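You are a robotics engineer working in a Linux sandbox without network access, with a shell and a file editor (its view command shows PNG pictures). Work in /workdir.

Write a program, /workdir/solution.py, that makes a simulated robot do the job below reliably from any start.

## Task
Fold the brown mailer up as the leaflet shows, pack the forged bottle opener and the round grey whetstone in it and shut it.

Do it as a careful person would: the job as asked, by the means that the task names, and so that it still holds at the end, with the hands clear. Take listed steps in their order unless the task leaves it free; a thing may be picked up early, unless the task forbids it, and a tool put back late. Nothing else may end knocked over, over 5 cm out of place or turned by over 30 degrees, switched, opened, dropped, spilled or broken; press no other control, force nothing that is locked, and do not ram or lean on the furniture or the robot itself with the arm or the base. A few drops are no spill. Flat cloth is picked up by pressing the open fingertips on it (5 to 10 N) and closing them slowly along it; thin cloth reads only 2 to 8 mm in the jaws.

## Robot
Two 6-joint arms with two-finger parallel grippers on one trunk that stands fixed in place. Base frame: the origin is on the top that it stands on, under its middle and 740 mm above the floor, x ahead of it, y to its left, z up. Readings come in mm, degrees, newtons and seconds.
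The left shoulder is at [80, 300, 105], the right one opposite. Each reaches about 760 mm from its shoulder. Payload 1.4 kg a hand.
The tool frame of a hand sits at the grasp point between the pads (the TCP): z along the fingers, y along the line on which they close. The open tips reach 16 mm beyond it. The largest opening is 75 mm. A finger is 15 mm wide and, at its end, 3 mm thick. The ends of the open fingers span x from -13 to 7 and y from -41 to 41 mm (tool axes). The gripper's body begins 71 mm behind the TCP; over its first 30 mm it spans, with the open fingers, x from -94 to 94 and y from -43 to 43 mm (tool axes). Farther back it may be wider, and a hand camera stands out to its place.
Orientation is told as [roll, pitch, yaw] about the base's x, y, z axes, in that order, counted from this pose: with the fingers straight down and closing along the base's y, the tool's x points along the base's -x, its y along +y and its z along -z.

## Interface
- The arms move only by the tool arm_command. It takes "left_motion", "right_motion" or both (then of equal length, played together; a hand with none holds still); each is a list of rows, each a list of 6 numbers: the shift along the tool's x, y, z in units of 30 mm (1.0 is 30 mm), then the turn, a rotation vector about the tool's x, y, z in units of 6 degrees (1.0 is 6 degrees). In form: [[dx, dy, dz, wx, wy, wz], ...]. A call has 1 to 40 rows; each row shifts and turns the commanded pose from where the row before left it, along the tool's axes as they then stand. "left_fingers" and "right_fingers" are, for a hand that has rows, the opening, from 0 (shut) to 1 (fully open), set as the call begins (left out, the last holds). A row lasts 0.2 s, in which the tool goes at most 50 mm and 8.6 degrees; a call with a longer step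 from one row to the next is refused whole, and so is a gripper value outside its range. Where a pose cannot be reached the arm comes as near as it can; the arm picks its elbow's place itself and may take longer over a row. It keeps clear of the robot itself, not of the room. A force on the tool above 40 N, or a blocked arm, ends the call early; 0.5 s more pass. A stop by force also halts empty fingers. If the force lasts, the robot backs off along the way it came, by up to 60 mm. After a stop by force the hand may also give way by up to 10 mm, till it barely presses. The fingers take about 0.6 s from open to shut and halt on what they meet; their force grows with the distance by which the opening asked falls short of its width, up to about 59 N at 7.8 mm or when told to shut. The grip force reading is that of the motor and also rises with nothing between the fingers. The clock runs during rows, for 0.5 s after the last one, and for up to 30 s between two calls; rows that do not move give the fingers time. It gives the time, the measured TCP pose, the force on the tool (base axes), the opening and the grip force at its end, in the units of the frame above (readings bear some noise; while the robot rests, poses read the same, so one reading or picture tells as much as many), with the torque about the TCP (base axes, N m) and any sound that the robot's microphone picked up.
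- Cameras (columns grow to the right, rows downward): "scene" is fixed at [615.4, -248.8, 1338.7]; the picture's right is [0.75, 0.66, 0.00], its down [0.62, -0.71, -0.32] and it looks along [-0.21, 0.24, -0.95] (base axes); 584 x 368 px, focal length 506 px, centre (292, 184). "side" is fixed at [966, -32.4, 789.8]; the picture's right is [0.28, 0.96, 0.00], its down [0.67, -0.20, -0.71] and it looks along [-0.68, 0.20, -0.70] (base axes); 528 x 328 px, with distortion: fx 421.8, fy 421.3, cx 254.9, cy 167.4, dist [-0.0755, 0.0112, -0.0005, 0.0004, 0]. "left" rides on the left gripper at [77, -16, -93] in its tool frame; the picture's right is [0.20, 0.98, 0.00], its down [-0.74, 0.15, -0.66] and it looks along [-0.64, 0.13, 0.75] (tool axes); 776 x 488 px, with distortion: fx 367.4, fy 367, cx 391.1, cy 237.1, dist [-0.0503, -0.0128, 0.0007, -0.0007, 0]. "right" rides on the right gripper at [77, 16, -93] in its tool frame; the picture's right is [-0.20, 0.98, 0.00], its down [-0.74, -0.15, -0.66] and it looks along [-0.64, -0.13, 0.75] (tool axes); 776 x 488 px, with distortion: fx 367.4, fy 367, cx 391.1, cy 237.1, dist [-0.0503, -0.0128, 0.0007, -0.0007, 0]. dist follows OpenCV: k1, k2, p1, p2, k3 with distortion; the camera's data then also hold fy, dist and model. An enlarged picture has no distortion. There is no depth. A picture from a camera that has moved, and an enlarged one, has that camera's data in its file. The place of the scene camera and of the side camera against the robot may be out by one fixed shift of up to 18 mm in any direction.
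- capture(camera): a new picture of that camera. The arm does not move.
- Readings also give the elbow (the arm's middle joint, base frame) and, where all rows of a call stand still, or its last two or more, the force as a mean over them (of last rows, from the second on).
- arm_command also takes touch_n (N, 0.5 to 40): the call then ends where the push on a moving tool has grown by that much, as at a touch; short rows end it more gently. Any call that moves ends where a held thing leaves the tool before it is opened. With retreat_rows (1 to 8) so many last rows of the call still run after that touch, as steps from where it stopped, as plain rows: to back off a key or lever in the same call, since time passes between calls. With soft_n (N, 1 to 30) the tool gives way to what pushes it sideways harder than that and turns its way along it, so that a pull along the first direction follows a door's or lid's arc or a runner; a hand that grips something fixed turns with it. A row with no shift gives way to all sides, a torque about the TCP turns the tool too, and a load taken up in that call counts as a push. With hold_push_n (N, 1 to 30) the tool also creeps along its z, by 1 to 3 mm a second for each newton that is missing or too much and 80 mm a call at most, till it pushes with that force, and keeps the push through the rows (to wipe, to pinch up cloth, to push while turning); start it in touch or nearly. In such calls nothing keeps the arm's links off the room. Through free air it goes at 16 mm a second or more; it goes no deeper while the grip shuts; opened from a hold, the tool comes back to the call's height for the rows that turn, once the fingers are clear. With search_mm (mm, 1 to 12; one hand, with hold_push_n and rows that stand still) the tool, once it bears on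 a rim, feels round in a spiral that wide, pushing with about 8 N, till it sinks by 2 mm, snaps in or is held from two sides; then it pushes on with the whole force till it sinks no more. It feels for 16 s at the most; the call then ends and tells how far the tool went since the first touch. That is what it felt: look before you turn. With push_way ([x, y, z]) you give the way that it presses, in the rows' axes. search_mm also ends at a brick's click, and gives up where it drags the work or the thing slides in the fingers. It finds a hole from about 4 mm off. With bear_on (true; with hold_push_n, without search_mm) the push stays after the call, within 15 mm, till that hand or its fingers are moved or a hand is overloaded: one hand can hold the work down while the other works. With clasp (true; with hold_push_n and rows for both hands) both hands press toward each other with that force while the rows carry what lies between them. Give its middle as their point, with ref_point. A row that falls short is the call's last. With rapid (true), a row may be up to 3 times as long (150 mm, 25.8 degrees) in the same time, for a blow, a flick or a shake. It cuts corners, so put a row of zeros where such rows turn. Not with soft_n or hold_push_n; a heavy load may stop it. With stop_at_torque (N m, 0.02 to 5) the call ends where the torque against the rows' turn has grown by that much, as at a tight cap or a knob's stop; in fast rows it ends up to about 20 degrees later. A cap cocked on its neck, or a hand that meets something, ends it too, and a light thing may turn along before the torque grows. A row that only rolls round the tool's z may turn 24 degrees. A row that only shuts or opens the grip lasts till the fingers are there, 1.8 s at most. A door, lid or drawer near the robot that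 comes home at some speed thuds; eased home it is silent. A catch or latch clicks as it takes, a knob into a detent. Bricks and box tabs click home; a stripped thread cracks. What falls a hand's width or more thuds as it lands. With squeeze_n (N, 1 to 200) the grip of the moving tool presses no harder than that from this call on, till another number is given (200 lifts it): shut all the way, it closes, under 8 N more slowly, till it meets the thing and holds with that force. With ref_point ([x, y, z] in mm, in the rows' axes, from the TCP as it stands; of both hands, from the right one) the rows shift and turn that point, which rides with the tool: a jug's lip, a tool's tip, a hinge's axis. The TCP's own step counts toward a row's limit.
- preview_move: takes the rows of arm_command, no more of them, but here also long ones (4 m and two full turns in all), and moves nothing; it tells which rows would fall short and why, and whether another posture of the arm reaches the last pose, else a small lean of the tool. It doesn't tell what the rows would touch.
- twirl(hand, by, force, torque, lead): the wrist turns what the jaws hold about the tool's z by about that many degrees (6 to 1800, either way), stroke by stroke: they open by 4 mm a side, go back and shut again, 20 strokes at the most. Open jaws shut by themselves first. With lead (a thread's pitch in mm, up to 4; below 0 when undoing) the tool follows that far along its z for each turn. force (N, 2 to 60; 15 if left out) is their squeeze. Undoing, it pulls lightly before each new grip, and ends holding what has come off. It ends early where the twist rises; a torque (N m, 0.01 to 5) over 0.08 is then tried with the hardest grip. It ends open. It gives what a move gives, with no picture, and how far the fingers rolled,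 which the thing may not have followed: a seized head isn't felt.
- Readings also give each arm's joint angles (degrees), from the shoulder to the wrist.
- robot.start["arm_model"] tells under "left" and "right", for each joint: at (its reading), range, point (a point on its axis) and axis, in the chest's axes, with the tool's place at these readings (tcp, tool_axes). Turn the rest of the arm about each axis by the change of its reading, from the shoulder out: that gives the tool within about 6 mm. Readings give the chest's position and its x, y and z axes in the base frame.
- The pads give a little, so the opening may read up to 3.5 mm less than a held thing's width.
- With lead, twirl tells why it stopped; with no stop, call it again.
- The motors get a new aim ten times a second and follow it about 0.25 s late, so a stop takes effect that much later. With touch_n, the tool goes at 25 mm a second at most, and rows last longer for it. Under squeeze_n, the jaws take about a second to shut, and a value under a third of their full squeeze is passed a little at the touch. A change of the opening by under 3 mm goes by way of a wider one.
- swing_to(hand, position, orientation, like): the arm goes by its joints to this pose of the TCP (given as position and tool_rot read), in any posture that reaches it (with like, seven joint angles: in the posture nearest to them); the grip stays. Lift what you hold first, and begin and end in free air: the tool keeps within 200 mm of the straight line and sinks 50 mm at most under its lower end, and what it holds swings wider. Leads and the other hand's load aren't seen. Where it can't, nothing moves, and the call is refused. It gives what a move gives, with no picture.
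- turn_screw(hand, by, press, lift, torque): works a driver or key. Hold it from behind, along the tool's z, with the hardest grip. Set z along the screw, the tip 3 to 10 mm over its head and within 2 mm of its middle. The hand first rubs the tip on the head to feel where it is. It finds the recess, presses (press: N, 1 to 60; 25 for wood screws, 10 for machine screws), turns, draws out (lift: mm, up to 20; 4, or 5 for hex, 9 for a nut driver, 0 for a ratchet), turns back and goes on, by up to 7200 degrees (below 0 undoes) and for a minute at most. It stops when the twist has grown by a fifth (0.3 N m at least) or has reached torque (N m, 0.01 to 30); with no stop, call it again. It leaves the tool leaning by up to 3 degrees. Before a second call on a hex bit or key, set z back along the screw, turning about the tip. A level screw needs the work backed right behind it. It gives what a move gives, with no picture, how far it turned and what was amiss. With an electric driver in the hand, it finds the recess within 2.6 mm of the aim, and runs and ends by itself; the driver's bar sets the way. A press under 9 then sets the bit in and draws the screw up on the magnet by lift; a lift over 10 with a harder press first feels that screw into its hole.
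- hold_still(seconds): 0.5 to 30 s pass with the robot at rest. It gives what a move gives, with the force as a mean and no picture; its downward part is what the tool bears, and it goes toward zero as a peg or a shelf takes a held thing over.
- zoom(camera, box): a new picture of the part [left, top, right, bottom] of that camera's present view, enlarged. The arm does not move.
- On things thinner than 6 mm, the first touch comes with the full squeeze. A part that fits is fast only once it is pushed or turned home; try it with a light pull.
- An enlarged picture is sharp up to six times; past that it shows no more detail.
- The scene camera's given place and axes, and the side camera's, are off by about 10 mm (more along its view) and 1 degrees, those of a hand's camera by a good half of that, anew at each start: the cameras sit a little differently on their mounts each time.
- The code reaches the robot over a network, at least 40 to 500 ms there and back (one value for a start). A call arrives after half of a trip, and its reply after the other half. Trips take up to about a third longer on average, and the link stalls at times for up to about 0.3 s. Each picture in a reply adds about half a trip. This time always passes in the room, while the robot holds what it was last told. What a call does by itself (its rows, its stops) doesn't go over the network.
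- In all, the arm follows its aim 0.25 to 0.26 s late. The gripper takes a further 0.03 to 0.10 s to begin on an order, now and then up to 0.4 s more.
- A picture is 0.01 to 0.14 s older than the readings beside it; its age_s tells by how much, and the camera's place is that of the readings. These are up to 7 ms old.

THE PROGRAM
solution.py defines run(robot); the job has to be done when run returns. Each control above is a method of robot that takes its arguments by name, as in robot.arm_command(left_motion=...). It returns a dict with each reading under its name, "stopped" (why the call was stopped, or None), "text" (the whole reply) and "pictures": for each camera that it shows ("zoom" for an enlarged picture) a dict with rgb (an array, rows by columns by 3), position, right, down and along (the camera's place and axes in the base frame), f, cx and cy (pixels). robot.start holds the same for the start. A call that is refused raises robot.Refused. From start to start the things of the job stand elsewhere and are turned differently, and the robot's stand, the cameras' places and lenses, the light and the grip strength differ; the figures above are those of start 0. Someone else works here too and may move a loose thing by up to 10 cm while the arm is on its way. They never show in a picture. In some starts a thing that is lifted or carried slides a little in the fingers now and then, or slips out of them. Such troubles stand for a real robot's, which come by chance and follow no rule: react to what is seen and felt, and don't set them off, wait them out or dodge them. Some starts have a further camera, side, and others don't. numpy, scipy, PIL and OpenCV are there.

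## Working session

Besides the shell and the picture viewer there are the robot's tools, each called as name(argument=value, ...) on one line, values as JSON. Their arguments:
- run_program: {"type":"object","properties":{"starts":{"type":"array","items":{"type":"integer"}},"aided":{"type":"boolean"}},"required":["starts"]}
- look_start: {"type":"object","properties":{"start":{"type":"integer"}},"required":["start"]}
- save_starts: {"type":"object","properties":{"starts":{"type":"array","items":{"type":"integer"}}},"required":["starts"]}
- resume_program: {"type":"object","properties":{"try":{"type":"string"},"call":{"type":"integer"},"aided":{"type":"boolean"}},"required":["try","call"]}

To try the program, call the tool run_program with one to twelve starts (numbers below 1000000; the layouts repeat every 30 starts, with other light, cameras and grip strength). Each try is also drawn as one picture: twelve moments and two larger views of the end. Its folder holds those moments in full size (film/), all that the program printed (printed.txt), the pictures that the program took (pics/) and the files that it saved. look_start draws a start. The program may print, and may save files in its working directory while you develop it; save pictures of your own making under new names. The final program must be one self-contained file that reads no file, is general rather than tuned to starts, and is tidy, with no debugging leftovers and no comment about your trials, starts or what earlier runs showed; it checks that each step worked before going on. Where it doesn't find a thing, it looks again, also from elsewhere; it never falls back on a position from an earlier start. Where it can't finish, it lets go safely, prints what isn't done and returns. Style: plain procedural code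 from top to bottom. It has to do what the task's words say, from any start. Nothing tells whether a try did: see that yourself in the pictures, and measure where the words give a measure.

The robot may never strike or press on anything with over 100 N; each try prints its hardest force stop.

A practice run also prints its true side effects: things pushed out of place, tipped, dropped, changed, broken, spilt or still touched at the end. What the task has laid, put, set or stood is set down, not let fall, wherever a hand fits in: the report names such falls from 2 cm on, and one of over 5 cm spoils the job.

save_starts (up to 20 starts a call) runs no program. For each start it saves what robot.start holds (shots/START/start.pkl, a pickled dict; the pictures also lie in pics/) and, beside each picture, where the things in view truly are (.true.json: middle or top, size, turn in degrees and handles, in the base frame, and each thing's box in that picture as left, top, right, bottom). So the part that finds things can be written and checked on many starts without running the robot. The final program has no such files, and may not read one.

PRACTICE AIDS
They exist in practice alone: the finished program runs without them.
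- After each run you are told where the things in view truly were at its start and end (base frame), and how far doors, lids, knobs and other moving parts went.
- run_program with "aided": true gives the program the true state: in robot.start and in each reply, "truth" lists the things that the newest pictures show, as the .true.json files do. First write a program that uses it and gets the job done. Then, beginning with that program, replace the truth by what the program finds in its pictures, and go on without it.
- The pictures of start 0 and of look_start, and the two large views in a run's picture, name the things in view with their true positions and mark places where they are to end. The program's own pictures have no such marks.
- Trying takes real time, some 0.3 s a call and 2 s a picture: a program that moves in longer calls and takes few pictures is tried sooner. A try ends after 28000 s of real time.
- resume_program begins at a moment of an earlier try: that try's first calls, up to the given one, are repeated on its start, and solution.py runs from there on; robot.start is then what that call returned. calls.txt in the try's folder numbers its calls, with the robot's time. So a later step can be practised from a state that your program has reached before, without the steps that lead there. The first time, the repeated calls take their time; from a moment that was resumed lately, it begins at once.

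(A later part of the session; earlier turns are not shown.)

run_program(starts=[91,94,95,96,97,99,101,104,107,112,115,119], aided=true)

```text
start 91: the simulator could not run this start; take another

start 94: the program ran to its end; ended at 796 s after 435 calls; force stops 0; side effects: none; picture: runs/068_start94/film.png
truly, at the start (base frame, mm): brown mailer middle [171.0, -89.0, 2.0], turned 83.0 degrees; forged bottle opener middle [152.0, -447.0, 9.0], turned 9.0 degrees; brown mailer inside top [167.0, -88.0, 3.0], turned 83.0 degrees; round grey whetstone middle [24.0, 115.0, 9.0], turned 121.0 degrees; brown mailer left front ear middle [237.0, -216.0, 2.0], turned to -0.0 degrees (shut 90.0, open 0.0); brown mailer front wall middle [252.0, -99.0, 2.0], turned to -0.0 degrees (shut 90.0, open 0.0); brown mailer left inner wall middle [148.0, -281.0, 2.0], turned to 0.0 degrees (shut 90.0, open 0.0); brown mailer left wall top middle [152.0, -249.0, 2.0], turned to 0.0 degrees (shut 90.0, open 0.0); brown mailer left outer wall middle [156.0, -216.0, 2.0], turned to -0.0 degrees (shut 90.0, open 0.0); brown mailer right inner wall middle [194.0, 103.0, 2.0], turned to 0.0 degrees (shut 90.0, open 0.0); brown mailer right wall top middle [191.0, 71.0, 2.0], turned to 0.0 degrees (shut 90.0, open 0.0); brown mailer right front ear middle [265.0, 18.0, 2.0], turned to -0.0 degrees (shut 90.0, open 0.0); brown mailer right outer wall middle [187.0, 38.0, 2.0], turned to -0.0 degrees (shut 90.0, open 0.0); brown mailer left back ear middle [77.0, -196.0, 2.0], turned to 0.0 degrees (shut 90.0, open 0.0); brown mailer back wall middle [90.0, -79.0, 2.0], turned to -0.0 degrees (shut 90.0, open 0.0); brown mailer right back ear middle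 [105.0, 38.0, 2.0], turned to 0.0 degrees (shut 90.0, open 0.0)
truly, at the end (base frame, mm): brown mailer middle [256.0, 67.0, 2.0], turned -89.0 degrees; forged bottle opener middle [152.0, -447.0, 9.0], turned 9.0 degrees; brown mailer inside top [260.0, 67.0, 3.0], turned -89.0 degrees; round grey whetstone middle [9.0, 109.0, 9.0], turned 106.0 degrees; brown mailer left lid wing middle [325.0, 177.0, 110.0], turned to -1.2 degrees (shut 90.0, open 0.0); brown mailer tuck flap middle [340.0, 69.0, 186.0], turned to 0.2 degrees (shut 90.0, open 0.0); brown mailer lid middle [327.0, 68.0, 110.0], turned to -0.4 degrees (shut 90.0, open 0.0); brown mailer right lid wing middle [329.0, -40.0, 110.0], turned to -0.6 degrees (shut 90.0, open 0.0); brown mailer left back ear middle [289.0, 166.0, 33.0], turned to 80.5 degrees (shut 90.0, open 0.0); brown mailer left inner wall middle [252.0, 260.0, 3.0], turned to 0.6 degrees (shut 90.0, open 0.0); brown mailer left wall top middle [253.0, 228.0, 2.0], turned to 0.6 degrees (shut 90.0, open 0.0); brown mailer left front ear middle [219.0, 165.0, 33.0], turned to 79.8 degrees (shut 90.0, open 0.0); brown mailer left outer wall middle [253.0, 195.0, 2.0], turned to 0.5 degrees (shut 90.0, open 0.0); brown mailer right wall top middle [259.0, -69.0, 51.0], turned to 30.2 degrees (shut 90.0, open 0.0); brown mailer right inner wall middle [258.0, -43.0, 66.0], turned to 74.9 degrees (shut 90.0, open 0.0); brown mailer back wall middle [313.0, 68.0, 31.0], turned to 80.6 degrees (shut 90.0, open 0.0)
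truly, parts that move: brown mailer left front ear turns from 90 (shut) to 0 (open) degrees: -0 at the start, -3.1 to 141.9 on the way, 79.8 at the end; brown mailer front wall turns from 90 (shut) to 0 (open) degrees: -0 at the start, -2.3 to 136.1 on the way, 81 at the end; brown mailer left inner wall turns from 90 (shut) to 0 (open) degrees: 0 at the start, 0 to 1.1 on the way, 0.6 at the end; brown mailer left wall top turns from 90 (shut) to 0 (open) degrees: 0 at the start, 0 to 1.3 on the way, 0.6 at the end; brown mailer left outer wall turns from 90 (shut) to 0 (open) degrees: -0 at the start, -0.1 to 5.4 on the way, 0.5 at the end; brown mailer right inner wall turns from 90 (shut) to 0 (open) degrees: 0 at the start, 0 to 127.8 on the way, 74.9 at the end; brown mailer right wall top turns from 90 (shut) to 0 (open) degrees: 0 at the start, 0 to 71 on the way, 30.2 at the end; brown mailer right front ear turns from 90 (shut) to 0 (open) degrees: -0 at the start, -3.1 to 142.2 on the way, 79.8 at the end

start 95: the simulator could not run this start; take another

start 96: the program ran to its end; ended at 737 s after 426 calls; force stops 4, the hardest at 40 N; side effects: none; picture: runs/068_start96/film.png
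truly, at the start (base frame, mm): brown mailer middle [234.0, 378.0, 2.0], turned -75.0 degrees; forged bottle opener middle [413.0, 656.0, 9.0], turned 22.0 degrees; brown mailer inside top [238.0, 379.0, 3.0], turned -75.0 degrees; round grey whetstone middle [62.0, 95.0, 9.0], turned -84.0 degrees; brown mailer left wall top middle [193.0, 534.0, 2.0], turned to 0.0 degrees (shut 90.0, open 0.0); brown mailer left inner wall middle [185.0, 565.0, 2.0], turned to 0.0 degrees (shut 90.0, open 0.0); brown mailer left outer wall middle [201.0, 502.0, 2.0], turned to -0.0 degrees (shut 90.0, open 0.0); brown mailer left front ear middle [126.0, 471.0, 2.0], turned to -0.0 degrees (shut 90.0, open 0.0); brown mailer left back ear middle [282.0, 513.0, 2.0], turned to 0.0 degrees (shut 90.0, open 0.0); brown mailer front wall middle [155.0, 357.0, 2.0], turned to 0.0 degrees (shut 90.0, open 0.0); brown mailer left lid wing middle [364.0, 525.0, 2.0], turned to 0.0 degrees (shut 90.0, open 0.0); brown mailer back wall middle [314.0, 399.0, 2.0], turned to -0.0 degrees (shut 90.0, open 0.0); leaflet middle [348.0, -7.0, 133.0], turned -146.0 degrees; brown mailer lid middle [391.0, 420.0, 2.0], turned to -0.0 degrees (shut 90.0, open 0.0); brown mailer right front ear middle [186.0, 243.0, 2.0], turned to -0.0 degrees (shut 90.0, open 0.0); brown mailer right outer wall middle [267.0, 254.0, 2.0], turned to -0.0 degrees (shut 90.0, open 0.0)
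truly, at the end (base frame, mm): brown mailer middle [245.0, 10.0, 2.0], turned -86.0 degrees; forged bottle opener middle [413.0, 656.0, 9.0], turned 22.0 degrees; brown mailer inside top [249.0, 11.0, 3.0], turned -86.0 degrees; round grey whetstone middle [585.0, 292.0, 9.0], turned 16.0 degrees; leaflet middle [425.0, -175.0, 132.0], turned -135.0 degrees; brown mailer right inner wall middle [257.0, -182.0, 2.0], turned to 0.4 degrees (shut 90.0, open 0.0); brown mailer right wall top middle [255.0, -150.0, 2.0], turned to 0.2 degrees (shut 90.0, open 0.0); brown mailer right back ear middle [333.0, -102.0, 2.0], turned to 0.3 degrees (shut 90.0, open 0.0); brown mailer right lid wing middle [414.0, -88.0, 2.0], turned to -0.0 degrees (shut 90.0, open 0.0); brown mailer right outer wall middle [253.0, -117.0, 2.0], turned to 0.0 degrees (shut 90.0, open 0.0); brown mailer left lid wing middle [401.0, 129.0, 2.0], turned to 0.5 degrees (shut 90.0, open 0.0); brown mailer left back ear middle [318.0, 133.0, 2.0], turned to 0.6 degrees (shut 90.0, open 0.0); brown mailer left inner wall middle [233.0, 203.0, 2.0], turned to 0.1 degrees (shut 90.0, open 0.0); brown mailer right front ear middle [172.0, -112.0, 2.0], turned to 0.3 degrees (shut 90.0, open 0.0); brown mailer left wall top middle [235.0, 171.0, 2.0], turned to 0.3 degrees (shut 90.0, open 0.0); brown mailer left outer wall middle [237.0, 138.0, 2.0], turned to 0.0 degrees (shut 90.0, open 0.0)
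truly, parts that move: brown mailer left wall top turns from 90 (shut) to 0 (open) degrees: 0 at the start, -0.1 to 0.6 on the way, 0.3 at the end; brown mailer left inner wall turns from 90 (shut) to 0 (open) degrees: 0 at the start, 0 to 0.2 on the way, 0.1 at the end; brown mailer left outer wall turns from 90 (shut) to 0 (open) degrees: -0 at the start, -0 to 0.2 on the way, 0 at the end; brown mailer left front ear turns from 90 (shut) to 0 (open) degrees: -0 at the start, -0 to 0.9 on the way, 0.6 at the end; brown mailer left back ear turns from 90 (shut) to 0 (open) degrees: 0 at the start, 0 to 0.9 on the way, 0.6 at the end; brown mailer front wall turns from 90 (shut) to 0 (open) degrees: 0 at the start, -0.1 to 0.2 on the way, 0.1 at the end; brown mailer left lid wing turns from 90 (shut) to 0 (open) degrees: 0 at the start, 0 to 0.7 on the way, 0.5 at the end; brown mailer back wall turns from 90 (shut) to 0 (open) degrees: -0 at the start, -0 to 0.2 on the way, -0 at the end

start 97: the program ran to its end; ended at 1424 s after 684 calls; force stops 2, the hardest at 40 N; side effects: none; picture: runs/068_start97/film.png
truly, at the start (base frame, mm): brown mailer middle [328.0, 0.0, 2.0], turned 33.0 degrees; forged bottle opener middle [111.0, -176.0, 9.0], turned -59.0 degrees; brown mailer inside top [326.0, 3.0, 3.0], turned 33.0 degrees; round grey whetstone middle [532.0, 331.0, 9.0], turned -74.0 degrees; leaflet middle [280.0, 506.0, 133.0], turned 28.0 degrees; brown mailer left front ear middle [273.0, -132.0, 2.0], turned to -0.0 degrees (shut 90.0, open 0.0); brown mailer front wall middle [372.0, -69.0, 2.0], turned to -0.0 degrees (shut 90.0, open 0.0); brown mailer left outer wall middle [220.0, -70.0, 2.0], turned to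 -0.0 degrees (shut 90.0, open 0.0); brown mailer left wall top middle [193.0, -88.0, 2.0], turned to 0.0 degrees (shut 90.0, open 0.0); brown mailer left inner wall middle [166.0, -105.0, 2.0], turned to 0.0 degrees (shut 90.0, open 0.0); brown mailer right front ear middle [471.0, -4.0, 2.0], turned to -0.0 degrees (shut 90.0, open 0.0); brown mailer left back ear middle [185.0, 3.0, 2.0], turned to 0.0 degrees (shut 90.0, open 0.0); brown mailer right outer wall middle [435.0, 69.0, 2.0], turned to -0.0 degrees (shut 90.0, open 0.0); brown mailer back wall middle [283.0, 69.0, 2.0], turned to -0.0 degrees (shut 90.0, open 0.0); brown mailer right wall top middle [463.0, 87.0, 2.0], turned to 0.0 degrees (shut 90.0, open 0.0); brown mailer right inner wall middle [490.0, 105.0, 2.0], turned to 0.0 degrees (shut 90.0, open 0.0)
truly, at the end (base frame, mm): brown mailer middle [253.0, 11.0, 2.0], turned -90.0 degrees; forged bottle opener middle [76.0, -222.0, 9.0], turned -25.0 degrees; brown mailer inside top [257.0, 11.0, 3.0], turned -90.0 degrees; round grey whetstone middle [532.0, 331.0, 9.0], turned -74.0 degrees; brown mailer left lid wing middle [313.0, 120.0, 111.0], turned to 1.2 degrees (shut 90.0, open 0.0); brown mailer right lid wing middle [315.0, -97.0, 112.0], turned to 0.4 degrees (shut 90.0, open 0.0); brown mailer tuck flap middle [321.0, 12.0, 188.0], turned to 0.3 degrees (shut 90.0, open 0.0); brown mailer left wall top middle [252.0, 107.0, 60.0], turned to 92.8 degrees (shut 90.0, open 0.0); brown mailer lid middle [314.0, 12.0, 111.0], turned to -0.5 degrees (shut 90.0, open 0.0); brown mailer right wall top middle [254.0, -84.0, 60.0], turned to 91.9 degrees (shut 90.0, open 0.0); brown mailer left outer wall middle [252.0, 110.0, 31.0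], turned to 89.5 degrees (shut 90.0, open 0.0); brown mailer right outer wall middle [254.0, -87.0, 31.0], turned to 89.5 degrees (shut 90.0, open 0.0); brown mailer right inner wall middle [254.0, -80.0, 31.0], turned to 87.4 degrees (shut 90.0, open 0.0)
truly, parts that move: brown mailer left front ear turns from 90 (shut) to 0 (open) degrees: -0 at the start, -4 to 151.1 on the way, 89.5 at the end; brown mailer front wall turns from 90 (shut) to 0 (open) degrees: -0 at the start, -5.4 to 136.7 on the way, 90.8 at the end; brown mailer left outer wall turns from 90 (shut) to 0 (open) degrees: -0 at the start, -1.1 to 90.4 on the way, 89.5 at the end; brown mailer left wall top turns from 90 (shut) to 0 (open) degrees: 0 at the start, 0 to 99.2 on the way, 92.8 at the end; brown mailer left inner wall turns from 90 (shut) to 0 (open) degrees: 0 at the start, 0 to 119.9 on the way, 86.5 at the end; brown mailer right front ear turns from 90 (shut) to 0 (open) degrees: -0 at the start, -4 to 145.3 on the way, 89.5 at the end; brown mailer left back ear turns from 90 (shut) to 0 (open) degrees: 0 at the start, -0.1 to 137.2 on the way, 89.4 at the end; brown mailer right outer wall turns from 90 (shut) to 0 (open) degrees: -0 at the start, -2.6 to 90.4 on the way, 89.5 at the end

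start 99: the program ran to its end; ended at 813 s after 425 calls; force stops 0; side effects: none; picture: runs/068_start99/film.png
truly, at the start (base frame, mm): brown mailer middle [398.0, 142.0, 2.0], turned 10.0 degrees; forged bottle opener middle [176.0, -64.0, 9.0], turned 61.0 degrees; brown mailer inside top [398.0, 145.0, 3.0], turned 10.0 degrees; round grey whetstone middle [644.0, 386.0, 9.0], turned -168.0 degrees; leaflet middle [274.0, 505.0, 133.0], turned 41.0 degrees; brown mailer tuck flap middle [359.0, 377.0, 2.0], turned to -0.0 degrees (shut 90.0, open 0.0); brown mailer left lid wing middle [264.0, 284.0, 2.0], turned to 0.0 degrees (shut 90.0, open 0.0); brown mailer lid middle [371.0, 302.0, 2.0], turned to -0.0 degrees (shut 90.0, open 0.0); brown mailer left front ear middle [295.0, 42.0, 2.0], turned to -0.0 degrees (shut 90.0, open 0.0); brown mailer front wall middle [412.0, 61.0, 2.0], turned to -0.0 degrees (shut 90.0, open 0.0); brown mailer left back ear middle [269.0, 201.0, 2.0], turned to 0.0 degrees (shut 90.0, open 0.0); brown mailer right front ear middle [528.0, 82.0, 2.0], turned to -0.0 degrees (shut 90.0, open 0.0); brown mailer back wall middle [385.0, 223.0, 2.0], turned to -0.0 degrees (shut 90.0, open 0.0); brown mailer right lid wing middle [478.0, 320.0, 2.0], turned to 0.0 degrees (shut 90.0, open 0.0)
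truly, at the end (base frame, mm): brown mailer middle [252.0, -2.0, 2.0], turned -91.0 degrees; forged bottle opener middle [236.0, 0.0, 12.0], turned 78.0 degrees; brown mailer inside top [256.0, -3.0, 3.0], turned -91.0 degrees; round grey whetstone middle [263.0, -44.0, 12.0], turned -177.0 degrees; brown mailer left wall top middle [255.0, 93.0, 60.0], turned to 93.0 degrees (shut 90.0, open 0.0); brown mailer right wall top middle [250.0, -98.0, 61.0], turned to 86.1 degrees (shut 90.0, open 0.0); brown mailer left outer wall middle [255.0, 96.0, 31.0], turned to 89.5 degrees (shut 90.0, open 0.0); brown mailer left inner wall middle [254.0, 89.0, 31.0], turned to 86.3 degrees (shut 90.0, open 0.0); brown mailer left lid wing middle [255.0, 84.0, 38.0], turned to 92.1 degrees (shut 90.0, open 0.0); brown mailer right outer wall middle [250.0, -101.0, 31.0], turned to 89.5 degrees (shut 90.0, open 0.0); brown mailer left front ear middle [225.0, 93.0, 30.0], turned to 89.4 degrees (shut 90.0, open 0.0); brown mailer left back ear middle [283.0, 92.0, 29.0], turned to 89.5 degrees (shut 90.0, open 0.0); brown mailer right inner wall middle [250.0, -94.0, 32.0], turned to 93.2 degrees (shut 90.0, open 0.0); brown mailer right lid wing middle [250.0, -89.0, 38.0], turned to 91.8 degrees (shut 90.0, open 0.0); brown mailer right front ear middle [220.0, -97.0, 30.0], turned to 89.4 degrees (shut 90.0, open 0.0); brown mailer right back ear middle [279.0, -98.0, 29.0], turned to 89.5 degrees (shut 90.0, open 0.0)
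truly, parts that move: brown mailer tuck flap turns from 90 (shut) to 0 (open) degrees: -0 at the start, -6.9 to 133.7 on the way, 88.3 at the end; brown mailer left lid wing turns from 90 (shut) to 0 (open) degrees: 0 at the start, -1.9 to 156 on the way, 92.1 at the end; brown mailer lid turns from 90 (shut) to 0 (open) degrees: -0 at the start, -4.9 to 91.3 on the way, 91.3 at the end; brown mailer left front ear turns from 90 (shut) to 0 (open) degrees: -0 at the start, -0.1 to 145.6 on the way, 89.4 at the end; brown mailer front wall turns from 90 (shut) to 0 (open) degrees: -0 at the start, -0.7 to 132.4 on the way, 89 at the end; brown mailer left back ear turns from 90 (shut) to 0 (open) degrees: 0 at the start, -0.1 to 141 on the way, 89.5 at the end; brown mailer right front ear turns from 90 (shut) to 0 (open) degrees: -0 at the start, -0 to 141.3 on the way, 89.4 at the end; brown mailer back wall turns from 90 (shut) to 0 (open) degrees: -0 at the start, -0.1 to 137.5 on the way, 91.3 at the end

start 101: the program ran to its end; ended at 871 s after 442 calls; force stops 0; side effects: none; picture: runs/068_start101/film.png
truly, at the start (base frame, mm): brown mailer middle [404.0, 100.0, 2.0], turned 67.0 degrees; forged bottle opener middle [126.0, -35.0, 9.0], turned -125.0 degrees; brown mailer inside top [401.0, 102.0, 3.0], turned 67.0 degrees; round grey whetstone middle [508.0, 405.0, 9.0], turned 149.0 degrees; leaflet middle [312.0, 566.0, 133.0], turned 44.0 degrees; brown mailer left inner wall middle [328.0, -77.0, 2.0], turned to 0.0 degrees (shut 90.0, open 0.0); brown mailer left wall top middle [341.0, -48.0, 2.0], turned to 0.0 degrees (shut 90.0, open 0.0); brown mailer left front ear middle [432.0, -40.0, 2.0], turned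 to -0.0 degrees (shut 90.0, open 0.0); brown mailer left outer wall middle [354.0, -17.0, 2.0], turned to -0.0 degrees (shut 90.0, open 0.0); brown mailer left back ear middle [284.0, 24.0, 2.0], turned to 0.0 degrees (shut 90.0, open 0.0); brown mailer front wall middle [479.0, 68.0, 2.0], turned to -0.0 degrees (shut 90.0, open 0.0); brown mailer right lid wing middle [298.0, 264.0, 2.0], turned to 0.0 degrees (shut 90.0, open 0.0); brown mailer left lid wing middle [212.0, 65.0, 2.0], turned to 0.0 degrees (shut 90.0, open 0.0)
truly, at the end (base frame, mm): brown mailer middle [242.0, -4.0, 2.0], turned -94.0 degrees; forged bottle opener middle [228.0, -26.0, 12.0], turned -83.0 degrees; brown mailer inside top [246.0, -4.0, 3.0], turned -94.0 degrees; round grey whetstone middle [258.0, 28.0, 12.0], turned 133.0 degrees; brown mailer left wall top middle [249.0, 91.0, 60.0], turned to 93.4 degrees (shut 90.0, open 0.0); brown mailer right wall top middle [236.0, -99.0, 61.0], turned to 85.3 degrees (shut 90.0, open 0.0); brown mailer left outer wall middle [249.0, 94.0, 31.0], turned to 89.5 degrees (shut 90.0, open 0.0); brown mailer right outer wall middle [235.0, -102.0, 31.0], turned to 89.5 degrees (shut 90.0, open 0.0); brown mailer left lid wing middle [248.0, 82.0, 40.0], turned to 92.6 degrees (shut 90.0, open 0.0); brown mailer left front ear middle [219.0, 93.0, 30.0], turned to 89.4 degrees (shut 90.0, open 0.0); brown mailer left inner wall middle [249.0, 87.0, 31.0], turned to 85.9 degrees (shut 90.0, open 0.0); brown mailer left back ear middle [278.0, 89.0, 29.0], turned to 89.5 degrees (shut 90.0, open 0.0); brown mailer right inner wall middle [236.0, -95.0, 32.0], turned to 94.0 degrees (shut 90.0, open 0.0); brown mailer right lid wing middle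 [236.0, -89.0, 40.0], turned to 93.9 degrees (shut 90.0, open 0.0); brown mailer right front ear middle [206.0, -97.0, 30.0], turned to 89.4 degrees (shut 90.0, open 0.0); brown mailer right back ear middle [264.0, -101.0, 29.0], turned to 89.5 degrees (shut 90.0, open 0.0)
truly, parts that move: brown mailer left inner wall turns from 90 (shut) to 0 (open) degrees: 0 at the start, 0 to 119.4 on the way, 85.9 at the end; brown mailer left wall top turns from 90 (shut) to 0 (open) degrees: 0 at the start, 0 to 99.4 on the way, 93.4 at the end; brown mailer left front ear turns from 90 (shut) to 0 (open) degrees: -0 at the start, -4 to 148.7 on the way, 89.4 at the end; brown mailer left outer wall turns from 90 (shut) to 0 (open) degrees: -0 at the start, -0.2 to 90.4 on the way, 89.5 at the end; brown mailer left back ear turns from 90 (shut) to 0 (open) degrees: 0 at the start, -0.1 to 141.8 on the way, 89.5 at the end; brown mailer front wall turns from 90 (shut) to 0 (open) degrees: -0 at the start, -1.2 to 136.6 on the way, 89.1 at the end; brown mailer right lid wing turns from 90 (shut) to 0 (open) degrees: 0 at the start, 0 to 158.3 on the way, 93.9 at the end; brown mailer left lid wing turns from 90 (shut) to 0 (open) degrees: 0 at the start, -2.2 to 156.4 on the way, 92.6 at the end

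start 104: the program ran to its end; ended at 864 s after 566 calls; force stops 0; side effects: none; picture: runs/068_start104/film.png
truly, at the start (base frame, mm): brown mailer middle [406.0, 73.0, 2.0], turned 26.0 degrees; forged bottle opener middle [61.0, -53.0, 9.0], turned 45.0 degrees; brown mailer inside top [404.0, 76.0, 3.0], turned 26.0 degrees; round grey whetstone middle [652.0, 276.0, 9.0], turned -3.0 degrees; brown mailer right lid wing middle [433.0, 267.0, 2.0], turned to 0.0 degrees (shut 90.0, open 0.0); brown mailer tuck flap middle [302.0, 288.0, 2.0], turned to -0.0 degrees (shut 90.0, open 0.0); brown mailer lid middle [335.0, 219.0, 2.0], turned to -0.0 degrees (shut 90.0, open 0.0); brown mailer right back ear middle [477.0, 197.0, 2.0], turned to 0.0 degrees (shut 90.0, open 0.0); brown mailer back wall middle [370.0, 147.0, 2.0], turned to -0.0 degrees (shut 90.0, open 0.0); brown mailer left lid wing middle [238.0, 172.0, 2.0], turned to 0.0 degrees (shut 90.0, open 0.0); brown mailer right outer wall middle [521.0, 128.0, 2.0], turned to -0.0 degrees (shut 90.0, open 0.0); brown mailer right wall top middle [551.0, 143.0, 2.0], turned to 0.0 degrees (shut 90.0, open 0.0); brown mailer right inner wall middle [580.0, 157.0, 2.0], turned to 0.0 degrees (shut 90.0, open 0.0); brown mailer left back ear middle [265.0, 94.0, 2.0], turned to 0.0 degrees (shut 90.0, open 0.0); brown mailer left front ear middle [335.0, -51.0, 2.0], turned to -0.0 degrees (shut 90.0, open 0.0); leaflet middle [396.0, 588.0, 133.0], turned 59.0 degrees
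truly, at the end (base frame, mm): brown mailer middle [232.0, -3.0, 2.0], turned -96.0 degrees; forged bottle opener middle [223.0, -27.0, 12.0], turned -80.0 degrees; brown mailer inside top [236.0, -3.0, 3.0], turned -96.0 degrees; round grey whetstone middle [245.0, 29.0, 20.0], turned -11.0 degrees; brown mailer left wall top middle [242.0, 92.0, 60.0], turned to 93.2 degrees (shut 90.0, open 0.0); brown mailer right wall top middle [222.0, -98.0, 60.0], turned to 91.4 degrees (shut 90.0, open 0.0); brown mailer left outer wall middle [242.0, 95.0, 31.0], turned to 89.5 degrees (shut 90.0, open 0.0); brown mailer left inner wall middle [242.0, 88.0, 31.0], turned to 86.1 degrees (shut 90.0, open 0.0); brown mailer left lid wing middle [241.0, 82.0, 40.0], turned to 93.9 degrees (shut 90.0, open 0.0); brown mailer left front ear middle [212.0, 95.0, 30.0], turned to 89.4 degrees (shut 90.0, open 0.0); brown mailer left back ear middle [271.0, 89.0, 29.0], turned to 89.5 degrees (shut 90.0, open 0.0); brown mailer right outer wall middle [222.0, -101.0, 31.0], turned to 89.5 degrees (shut 90.0, open 0.0); brown mailer right back ear middle [251.0, -101.0, 29.0], turned to 89.5 degrees (shut 90.0, open 0.0); brown mailer right lid wing middle [223.0, -89.0, 40.0], turned to 91.6 degrees (shut 90.0, open 0.0); brown mailer right inner wall middle [223.0, -94.0, 31.0], turned to 87.9 degrees (shut 90.0, open 0.0); brown mailer right front ear middle [193.0, -95.0, 30.0], turned to 89.4 degrees (shut 90.0, open 0.0)
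truly, parts that move: brown mailer right lid wing turns from 90 (shut) to 0 (open) degrees: 0 at the start, -0.3 to 154.9 on the way, 91.6 at the end; brown mailer tuck flap turns from 90 (shut) to 0 (open) degrees: -0 at the start, -9.4 to 132.9 on the way, 91.2 at the end; brown mailer lid turns from 90 (shut) to 0 (open) degrees: -0 at the start, -3.7 to 88.4 on the way, 88.4 at the end; brown mailer right back ear turns from 90 (shut) to 0 (open) degrees: 0 at the start, -1.4 to 145.8 on the way, 89.5 at the end; brown mailer back wall turns from 90 (shut) to 0 (open) degrees: -0 at the start, -0.1 to 138.4 on the way, 91.3 at the end; brown mailer left lid wing turns from 90 (shut) to 0 (open) degrees: 0 at the start, -2.9 to 158.7 on the way, 93.9 at the end; brown mailer right outer wall turns from 90 (shut) to 0 (open) degrees: -0 at the start, -2.7 to 90.4 on the way, 89.5 at the end; brown mailer right wall top turns from 90 (shut) to 0 (open) degrees: 0 at the start, 0 to 95.2 on the way, 91.4 at the end

start 107: the program ran to its end; ended at 810 s after 428 calls; force stops 0; side effects: none; picture: runs/068_start107/film.png
truly, at the start (base frame, mm): brown mailer middle [186.0, 3.0, 2.0], turned 74.0 degrees; forged bottle opener middle [228.0, -311.0, 9.0], turned -116.0 degrees; brown mailer inside top [182.0, 5.0, 3.0], turned 74.0 degrees; round grey whetstone middle [188.0, 446.0, 9.0], turned -30.0 degrees; brown mailer left front ear middle [230.0, -132.0, 2.0], turned to -0.0 degrees (shut 90.0, open 0.0); brown mailer left inner wall middle [132.0, -182.0, 2.0], turned to 0.0 degrees (shut 90.0, open 0.0); brown mailer left wall top middle [141.0, -151.0, 2.0], turned to 0.0 degrees (shut 90.0, open 0.0); brown mailer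 left outer wall middle [150.0, -120.0, 2.0], turned to -0.0 degrees (shut 90.0, open 0.0); brown mailer front wall middle [264.0, -19.0, 2.0], turned to -0.0 degrees (shut 90.0, open 0.0); brown mailer right inner wall middle [240.0, 189.0, 2.0], turned to 0.0 degrees (shut 90.0, open 0.0); brown mailer left back ear middle [76.0, -87.0, 2.0], turned to 0.0 degrees (shut 90.0, open 0.0); brown mailer right wall top middle [231.0, 158.0, 2.0], turned to 0.0 degrees (shut 90.0, open 0.0); brown mailer right front ear middle [296.0, 94.0, 2.0], turned to -0.0 degrees (shut 90.0, open 0.0); brown mailer right lid wing middle [60.0, 153.0, 2.0], turned to 0.0 degrees (shut 90.0, open 0.0); brown mailer right back ear middle [141.0, 139.0, 2.0], turned to 0.0 degrees (shut 90.0, open 0.0); brown mailer right outer wall middle [222.0, 126.0, 2.0], turned to -0.0 degrees (shut 90.0, open 0.0)
truly, at the end (base frame, mm): brown mailer middle [230.0, -2.0, 2.0], turned -93.0 degrees; forged bottle opener middle [206.0, -1.0, 12.0], turned -83.0 degrees; brown mailer inside top [234.0, -2.0, 3.0], turned -93.0 degrees; round grey whetstone middle [239.0, 36.0, 12.0], turned -29.0 degrees; brown mailer right wall top middle [225.0, -97.0, 60.0], turned to 92.2 degrees (shut 90.0, open 0.0); brown mailer left wall top middle [234.0, 93.0, 60.0], turned to 92.5 degrees (shut 90.0, open 0.0); brown mailer left outer wall middle [234.0, 96.0, 31.0], turned to 89.5 degrees (shut 90.0, open 0.0); brown mailer right outer wall middle [225.0, -101.0, 31.0], turned to 89.5 degrees (shut 90.0, open 0.0); brown mailer left front ear middle [203.0, 94.0, 31.0], turned to 89.4 degrees (shut 90.0, open 0.0); brown mailer right back ear middle [254.0, -99.0, 29.0], turned to 89.5 degrees (shut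 90.0, open 0.0); brown mailer right lid wing middle [225.0, -89.0, 40.0], turned to 91.0 degrees (shut 90.0, open 0.0); brown mailer left lid wing middle [233.0, 84.0, 40.0], turned to 90.8 degrees (shut 90.0, open 0.0); brown mailer right inner wall middle [225.0, -93.0, 31.0], turned to 87.1 degrees (shut 90.0, open 0.0); brown mailer left inner wall middle [234.0, 89.0, 31.0], turned to 86.8 degrees (shut 90.0, open 0.0); brown mailer left back ear middle [263.0, 92.0, 29.0], turned to 89.5 degrees (shut 90.0, open 0.0); brown mailer right front ear middle [194.0, -96.0, 31.0], turned to 89.4 degrees (shut 90.0, open 0.0)
truly, parts that move: brown mailer left front ear turns from 90 (shut) to 0 (open) degrees: -0 at the start, -3.5 to 144.5 on the way, 89.4 at the end; brown mailer left inner wall turns from 90 (shut) to 0 (open) degrees: 0 at the start, 0 to 119.1 on the way, 86.8 at the end; brown mailer left wall top turns from 90 (shut) to 0 (open) degrees: 0 at the start, 0 to 99 on the way, 92.5 at the end; brown mailer left outer wall turns from 90 (shut) to 0 (open) degrees: -0 at the start, -0.1 to 90.4 on the way, 89.5 at the end; brown mailer front wall turns from 90 (shut) to 0 (open) degrees: -0 at the start, -0.6 to 136.3 on the way, 86.8 at the end; brown mailer right inner wall turns from 90 (shut) to 0 (open) degrees: 0 at the start, -0.1 to 119.8 on the way, 87.1 at the end; brown mailer left back ear turns from 90 (shut) to 0 (open) degrees: 0 at the start, -0.1 to 145.2 on the way, 89.5 at the end; brown mailer right wall top turns from 90 (shut) to 0 (open) degrees: 0 at the start, 0 to 95.8 on the way, 92.2 at the end

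start 112: the program ran to its end; ended at 843 s after 450 calls; force stops 0; side effects: none; picture: runs/068_start112/film.png
truly, at the start (base frame, mm): brown mailer middle [405.0, 160.0, 2.0], turned 46.0 degrees; forged bottle opener middle [181.0, -115.0, 9.0], turned -111.0 degrees; brown mailer inside top [402.0, 163.0, 3.0], turned 46.0 degrees; round grey whetstone middle [496.0, 382.0, 9.0], turned 129.0 degrees; brown mailer right back ear middle [430.0, 301.0, 2.0], turned to 0.0 degrees (shut 90.0, open 0.0); brown mailer right lid wing middle [364.0, 351.0, 2.0], turned to 0.0 degrees (shut 90.0, open 0.0); brown mailer back wall middle [346.0, 217.0, 2.0], turned to -0.0 degrees (shut 90.0, open 0.0); brown mailer right outer wall middle [494.0, 251.0, 2.0], turned to -0.0 degrees (shut 90.0, open 0.0); brown mailer lid middle [289.0, 274.0, 2.0], turned to -0.0 degrees (shut 90.0, open 0.0); brown mailer right wall top middle [517.0, 275.0, 2.0], turned to 0.0 degrees (shut 90.0, open 0.0); brown mailer right inner wall middle [540.0, 298.0, 2.0], turned to 0.0 degrees (shut 90.0, open 0.0); brown mailer tuck flap middle [234.0, 327.0, 2.0], turned to -0.0 degrees (shut 90.0, open 0.0); brown mailer right front ear middle [545.0, 188.0, 2.0], turned to -0.0 degrees (shut 90.0, open 0.0); brown mailer front wall middle [463.0, 103.0, 2.0], turned to -0.0 degrees (shut 90.0, open 0.0); brown mailer left lid wing middle [212.0, 196.0, 2.0], turned to 0.0 degrees (shut 90.0, open 0.0); brown mailer left back ear middle [265.0, 132.0, 2.0], turned to 0.0 degrees (shut 90.0, open 0.0)
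truly, at the end (base frame, mm): brown mailer middle [246.0, -12.0, 2.0], turned -93.0 degrees; forged bottle opener middle [229.0, -34.0, 12.0], turned -80.0 degrees; brown mailer inside top [250.0, -12.0, 3.0], turned -93.0 degrees; round grey whetstone middle [256.0, 26.0, 12.0], turned 168.0 degrees; brown mailer left wall top middle [250.0, 84.0, 61.0], turned to 88.4 degrees (shut 90.0, open 0.0); brown mailer right wall top middle [242.0, -107.0, 61.0], turned to 84.2 degrees (shut 90.0, open 0.0); brown mailer left outer wall middle [251.0, 87.0, 31.0], turned to 89.5 degrees (shut 90.0, open 0.0); brown mailer right outer wall middle [241.0, -110.0, 31.0], turned to 89.5 degrees (shut 90.0, open 0.0); brown mailer left front ear middle [220.0, 85.0, 30.0], turned to 89.4 degrees (shut 90.0, open 0.0); brown mailer left lid wing middle [249.0, 75.0, 41.0], turned to 91.1 degrees (shut 90.0, open 0.0); brown mailer left inner wall middle [250.0, 80.0, 32.0], turned to 90.9 degrees (shut 90.0, open 0.0); brown mailer right front ear middle [211.0, -105.0, 30.0], turned to 89.4 degrees (shut 90.0, open 0.0); brown mailer right inner wall middle [242.0, -103.0, 32.0], turned to 95.1 degrees (shut 90.0, open 0.0); brown mailer right lid wing middle [241.0, -97.0, 41.0], turned to 92.8 degrees (shut 90.0, open 0.0); brown mailer left back ear middle [279.0, 82.0, 29.0], turned to 89.5 degrees (shut 90.0, open 0.0); brown mailer right back ear middle [270.0, -108.0, 29.0], turned to 89.5 degrees (shut 90.0, open 0.0)
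truly, parts that move: brown mailer right back ear turns from 90 (shut) to 0 (open) degrees: 0 at the start, -0.9 to 146.2 on the way, 89.5 at the end; brown mailer right lid wing turns from 90 (shut) to 0 (open) degrees: 0 at the start, -0.7 to 157 on the way, 92.8 at the end; brown mailer back wall turns from 90 (shut) to 0 (open) degrees: -0 at the start, -0.1 to 137.9 on the way, 91.3 at the end; brown mailer right outer wall turns from 90 (shut) to 0 (open) degrees: -0 at the start, -2.5 to 90.7 on the way, 89.5 at the end; brown mailer lid turns from 90 (shut) to 0 (open) degrees: -0 at the start, -5.3 to 88.4 on the way, 88.4 at the end; brown mailer right wall top turns from 90 (shut) to 0 (open) degrees: 0 at the start, 0 to 88.3 on the way, 84.2 at the end; brown mailer right inner wall turns from 90 (shut) to 0 (open) degrees: 0 at the start, 0 to 118.2 on the way, 95.1 at the end; brown mailer tuck flap turns from 90 (shut) to 0 (open) degrees: -0 at the start, -2.5 to 134.9 on the way, 91.1 at the end

start 115: the program ran to its end; ended at 318 s after 172 calls; force stops 3, the hardest at 40 N; side effects: none; picture: runs/068_start115/film.png
truly, at the start (base frame, mm): brown mailer middle [344.0, -461.0, 2.0], turned 63.0 degrees; forged bottle opener middle [-6.0, -162.0, 9.0], turned -120.0 degrees; brown mailer inside top [340.0, -460.0, 3.0], turned 63.0 degrees; round grey whetstone middle [471.0, -649.0, 9.0], turned -4.0 degrees; brown mailer left lid wing middle [150.0, -484.0, 2.0], turned to 0.0 degrees (shut 90.0, open 0.0); brown mailer left back ear middle [218.0, -530.0, 2.0], turned to 0.0 degrees (shut 90.0, open 0.0); brown mailer left wall top middle [271.0, -605.0, 2.0], turned to -0.0 degrees (shut 90.0, open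 0.0); brown mailer left inner wall middle [256.0, -633.0, 2.0], turned to 0.0 degrees (shut 90.0, open 0.0); brown mailer left outer wall middle [286.0, -575.0, 2.0], turned to -0.0 degrees (shut 90.0, open 0.0); brown mailer lid middle [199.0, -388.0, 2.0], turned to -0.0 degrees (shut 90.0, open 0.0); brown mailer back wall middle [271.0, -424.0, 2.0], turned to -0.0 degrees (shut 90.0, open 0.0); brown mailer tuck flap middle [131.0, -353.0, 2.0], turned to -0.0 degrees (shut 90.0, open 0.0); brown mailer left front ear middle [362.0, -603.0, 2.0], turned to -0.0 degrees (shut 90.0, open 0.0); brown mailer front wall middle [417.0, -498.0, 2.0], turned to -0.0 degrees (shut 90.0, open 0.0); brown mailer right lid wing middle [248.0, -291.0, 2.0], turned to 0.0 degrees (shut 90.0, open 0.0); brown mailer right back ear middle [325.0, -320.0, 2.0], turned to 0.0 degrees (shut 90.0, open 0.0)
truly, at the end (base frame, mm): brown mailer middle [257.0, -16.0, 44.0], turned -86.0 degrees; forged bottle opener middle [-19.0, -156.0, 9.0], turned -102.0 degrees; brown mailer inside top [261.0, -16.0, 42.0], turned -86.0 degrees; round grey whetstone middle [471.0, -649.0, 9.0], turned -4.0 degrees; brown mailer left front ear middle [218.0, 100.0, 114.0], turned to 0.4 degrees (shut 90.0, open 0.0); brown mailer left inner wall middle [245.0, 177.0, 44.0], turned to 0.0 degrees (shut 90.0, open 0.0); brown mailer left wall top middle [247.0, 145.0, 44.0], turned to 0.4 degrees (shut 90.0, open 0.0); brown mailer left outer wall middle [249.0, 112.0, 44.0], turned to -0.2 degrees (shut 90.0, open 0.0); brown mailer right front ear middle [233.0, -135.0, 114.0], turned to 0.3 degrees (shut 90.0, open 0.0); brown mailer left lid wing middle [392.0, 102.0, 2.0], turned to 0.7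 degrees (shut 90.0, open 0.0); brown mailer left back ear middle [309.0, 106.0, 2.0], turned to 0.4 degrees (shut 90.0, open 0.0); brown mailer right inner wall middle [270.0, -208.0, 44.0], turned to 0.1 degrees (shut 90.0, open 0.0); brown mailer front wall middle [226.0, -18.0, 115.0], turned to 37.5 degrees (shut 90.0, open 0.0); brown mailer right wall top middle [267.0, -176.0, 44.0], turned to 0.7 degrees (shut 90.0, open 0.0); leaflet middle [639.0, -236.0, 133.0], turned -54.0 degrees; brown mailer right outer wall middle [265.0, -143.0, 44.0], turned to 0.2 degrees (shut 90.0, open 0.0)
truly, parts that move: brown mailer left lid wing turns from 90 (shut) to 0 (open) degrees: 0 at the start, 0 to 0.7 on the way, 0.7 at the end; brown mailer left back ear turns from 90 (shut) to 0 (open) degrees: 0 at the start, 0 to 0.6 on the way, 0.4 at the end; brown mailer left wall top turns from 90 (shut) to 0 (open) degrees: -0 at the start, -0 to 0.4 on the way, 0.4 at the end; brown mailer left inner wall turns from 90 (shut) to 0 (open) degrees: 0 at the start, 0 to 0 on the way, 0 at the end; brown mailer left outer wall turns from 90 (shut) to 0 (open) degrees: -0 at the start, -0.2 to 1 on the way, -0.2 at the end; brown mailer lid turns from 90 (shut) to 0 (open) degrees: -0 at the start, -0.1 to 1.1 on the way, 0.3 at the end; brown mailer back wall turns from 90 (shut) to 0 (open) degrees: -0 at the start, -0.1 to 103.6 on the way, 52.5 at the end; brown mailer tuck flap turns from 90 (shut) to 0 (open) degrees: -0 at the start, -0 to 0.8 on the way, 0.6 at the end

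start 119: the program ran to its end; ended at 928 s after 483 calls; force stops 1, the hardest at 40 N; side effects: none; picture: runs/068_start119/film.png
truly, at the start (base frame, mm): brown mailer middle [397.0, 170.0, 2.0], turned -179.0 degrees; forged bottle opener middle [239.0, -110.0, 9.0], turned 85.0 degrees; brown mailer inside top [397.0, 166.0, 3.0], turned -179.0 degrees; round grey whetstone middle [623.0, 406.0, 9.0], turned 153.0 degrees; leaflet middle [241.0, 555.0, 133.0], turned 36.0 degrees; brown mailer tuck flap middle [402.0, -69.0, 2.0], turned to -0.0 degrees (shut 90.0, open 0.0); brown mailer lid middle [400.0, 8.0, 2.0], turned to -0.0 degrees (shut 90.0, open 0.0); brown mailer right lid wing middle [292.0, 6.0, 2.0], turned to 0.0 degrees (shut 90.0, open 0.0); brown mailer left lid wing middle [509.0, 10.0, 2.0], turned to 0.0 degrees (shut 90.0, open 0.0); brown mailer back wall middle [399.0, 88.0, 2.0], turned to -0.0 degrees (shut 90.0, open 0.0); brown mailer right back ear middle [281.0, 88.0, 2.0], turned to 0.0 degrees (shut 90.0, open 0.0); brown mailer left back ear middle [517.0, 92.0, 2.0], turned to 0.0 degrees (shut 90.0, open 0.0); brown mailer right front ear middle [278.0, 249.0, 2.0], turned to -0.0 degrees (shut 90.0, open 0.0)
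truly, at the end (base frame, mm): brown mailer middle [249.0, 13.0, 2.0], turned -87.0 degrees; forged bottle opener middle [239.0, -2.0, 12.0], turned 82.0 degrees; brown mailer inside top [253.0, 13.0, 3.0], turned -87.0 degrees; round grey whetstone middle [273.0, -31.0, 12.0], turned 138.0 degrees; brown mailer left wall top middle [243.0, 108.0, 60.0], turned to 93.1 degrees (shut 90.0, open 0.0); brown mailer right wall top middle [254.0, -82.0, 60.0], turned to 91.6 degrees (shut 90.0, open 0.0); brown mailer left outer wall middle [243.0, 111.0, 31.0], turned to 89.5 degrees (shut 90.0, open 0.0); brown mailer left front ear middle [213.0, 106.0, 30.0], turned to 89.4 degrees (shut 90.0, open 0.0); brown mailer left inner wall middle [243.0, 104.0, 31.0], turned to 86.2 degrees (shut 90.0, open 0.0); brown mailer right outer wall middle [254.0, -85.0, 31.0], turned to 89.5 degrees (shut 90.0, open 0.0); brown mailer left lid wing middle [245.0, 99.0, 37.0], turned to 93.1 degrees (shut 90.0, open 0.0); brown mailer left back ear middle [272.0, 110.0, 29.0], turned to 89.5 degrees (shut 90.0, open 0.0); brown mailer right front ear middle [224.0, -84.0, 30.0], turned to 89.4 degrees (shut 90.0, open 0.0); brown mailer right inner wall middle [254.0, -78.0, 31.0], turned to 87.7 degrees (shut 90.0, open 0.0); brown mailer right lid wing middle [255.0, -74.0, 37.0], turned to 90.3 degrees (shut 90.0, open 0.0); brown mailer right back ear middle [283.0, -80.0, 29.0], turned to 89.5 degrees (shut 90.0, open 0.0)
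truly, parts that move: brown mailer tuck flap turns from 90 (shut) to 0 (open) degrees: -0 at the start, -9.8 to 131.1 on the way, 88.2 at the end; brown mailer lid turns from 90 (shut) to 0 (open) degrees: -0 at the start, -3.8 to 91.4 on the way, 91.4 at the end; brown mailer right lid wing turns from 90 (shut) to 0 (open) degrees: 0 at the start, 0 to 152.6 on the way, 90.3 at the end; brown mailer left lid wing turns from 90 (shut) to 0 (open) degrees: 0 at the start, -2.4 to 157.8 on the way, 93.1 at the end; brown mailer back wall turns from 90 (shut) to 0 (open) degrees: -0 at the start, -0.1 to 140.6 on the way, 91.2 at the end; brown mailer right back ear turns from 90 (shut) to 0 (open) degrees: 0 at the start, -5.2 to 141.5 on the way, 89.5 at the end; brown mailer left back ear turns from 90 (shut) to 0 (open) degrees: 0 at the start, 0 to 149.2 on the way, 89.5 at the end; brown mailer right front ear turns from 90 (shut) to 0 (open) degrees: -0 at the start, -4.5 to 144.1 on the way, 89.4 at the end
```

```bash
cd /workdir; cat dev/ov.sh dev/rng.sh; dev/ov.sh 068 150
```

```text
#!/bin/bash
# overview of a run
for d in /workdir/runs/$1*; do echo "== $(basename $d) $(grep -E "^MARK s[0-9]" $d/log.txt | awk '{printf "%s:%s ",substr($2,2),$3}')"; grep -E "REMARK|FAILED|Trouble|Error|RANGE|Not done" $d/log.txt | grep -v "left the tool" | sed -E "s/np.float64//; s/ \| box.*//; s/ hand out of reach, approached as far as the arm can//; s/<run_path>.//; s/look ([lr])[a-z]+ ([0-9]+) FAILED/\1\2F/; s/REMARK ([0-9]+) \['heard: ([a-z, ]*).*/\1 \2/; s/REMARK ([0-9]+) .*stopped in row [0-9]+ \(([lr]).*passed its limit.*/\1 \2STOP/; s/REMARK ([0-9]+) ..([lr]).*would meet (the [a-z']+ [a-z]+).*short by ([0-9.]+).*/\1 \2 meets \3 \4/; s/RANGE ([lr]).*/\1RANGE/; s/Trouble: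 (the )?/!/" | uniq | cut -c1-110 | tr '\n' ';' | sed 's/  */ /g' | cut -c1-${2:-420}; echo; done
#!/bin/bash
# rng.sh RUNDIR FROM TO [WIDTH] [names of folds to drop]
awk -v a=$2 -v b=$3 '{ if (match($0,/#[0-9]+/)) n=substr($0,RSTART+1,RLENGTH-1)+0; else if ($1=="look") n=$3+0; else if ($1=="REMARK") n=$2+0; if (n>=a && n<=b) print }' /workdir/runs/$1/log.txt | grep -vE "^MARK|stops so far: [0-9], the hardest at [0-9]+ N'\]|^    [a-zA-Z ]|^Traceback" | sed -E "s/ chg \[[^]]*\]//; s/ dq \[[^]]*\]//; s/ ~[a-z]+[-+]?=[-0-9]+//g; s/ (${5:-zz})[-+]?=[-0-9]+//g; s/ [a-z]+[-+]?=-?[0-2]( |$)/ /g; s/ [a-z]+[-+]?=-?[0-2]( |$)/ /g; s/ t[0-9]+ / /; s/np.float..//g; s/ 2.0 0//; s/ +/ /g; s/\[ /[/g; s/ box / /; s/good //" | cut -c1-${4:-130}
== 068_start101 1:16 2:30 3:30 4:84 5:108 6:147 7:162 8:177 9:222 10:263 11:272 12:293 13:314 14:328 15:353 16:378 17:403 18:442 
 l199F; 211 click, click; 252 click, click;

== 068_start104 1:16 2:165 3:165 4:210 5:234 6:273 7:288 8:303 9:347 10:388 11:397 12:418 13:439 14:453 15:478 16:503 17:528 18:566 
 l325F; 336 click, click; 377 click, click;

== 068_start107 1:16 2:16 3:16 4:70 5:94 6:133 7:148 8:163 9:208 10:249 11:258 12:279 13:300 14:314 15:339 16:364 17:389 18:428 
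 lRANGE; 197 click, click; 238 click, click;

== 068_start112 1:16 2:30 3:30 4:84 5:108 6:147 7:162 8:177 9:222 10:265 11:274 12:295 13:323 14:337 15:362 16:387 17:412 18:450 
 l199F; 211 click, click; 254 click, click; rRANGE;

== 068_start115 1:11 2:11 3:11 4:89 5:114 
 30 lSTOP; 31 lSTOP;!a move was stopped: stopped in row 5 (left hand): the force on the tool passed its limit at 40 N (the reading; l76F; r86F; l87F; 

== 068_start119 1:16 2:30 3:30 4:66 5:90 6:130 7:145 8:160 9:205 10:246 11:255 12:276 13:297 14:311 15:336 16:395 17:420 18:483 
 102 lSTOP; 194 click, click; 235 click, click;!wing panel stands at only 42 degrees.; lRANGE;!lid does not look shut.;

== 068_start94 1:51 2:51 3:51 4:123 5:138 6:177 7:192 8:207 
!side wall's tabs did not click.;!side wall is not between the fingers.;!side wall's tabs did not click.;!side wall is not between the fingers.;Not do

== 068_start96 1:18 2:18 3:32 4:90 
 38 lSTOP; l42F; l44F;!mailer is not where it was expected.; 61 rSTOP; 62 rSTOP;!a move was stopped: stopped in row 4 (right hand): the force on the t

== 068_start97 1:16 2:62 3:62 4:107 5:122 6:208 7:223 8:238 9:284 10:326 11:335 
 132 lSTOP; l139F; 148 rSTOP;!back panel stands at only 33 degrees.; 227 l meets the robot's body 6.0; 273 click, click; 315 click, click;!bottle open

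== 068_start99 1:16 2:30 3:30 4:66 5:90 6:129 7:144 8:159 9:205 10:246 11:255 12:276 13:297 14:311 15:336 16:361 17:386 18:425 
 194 click, click; 235 click, click;
```

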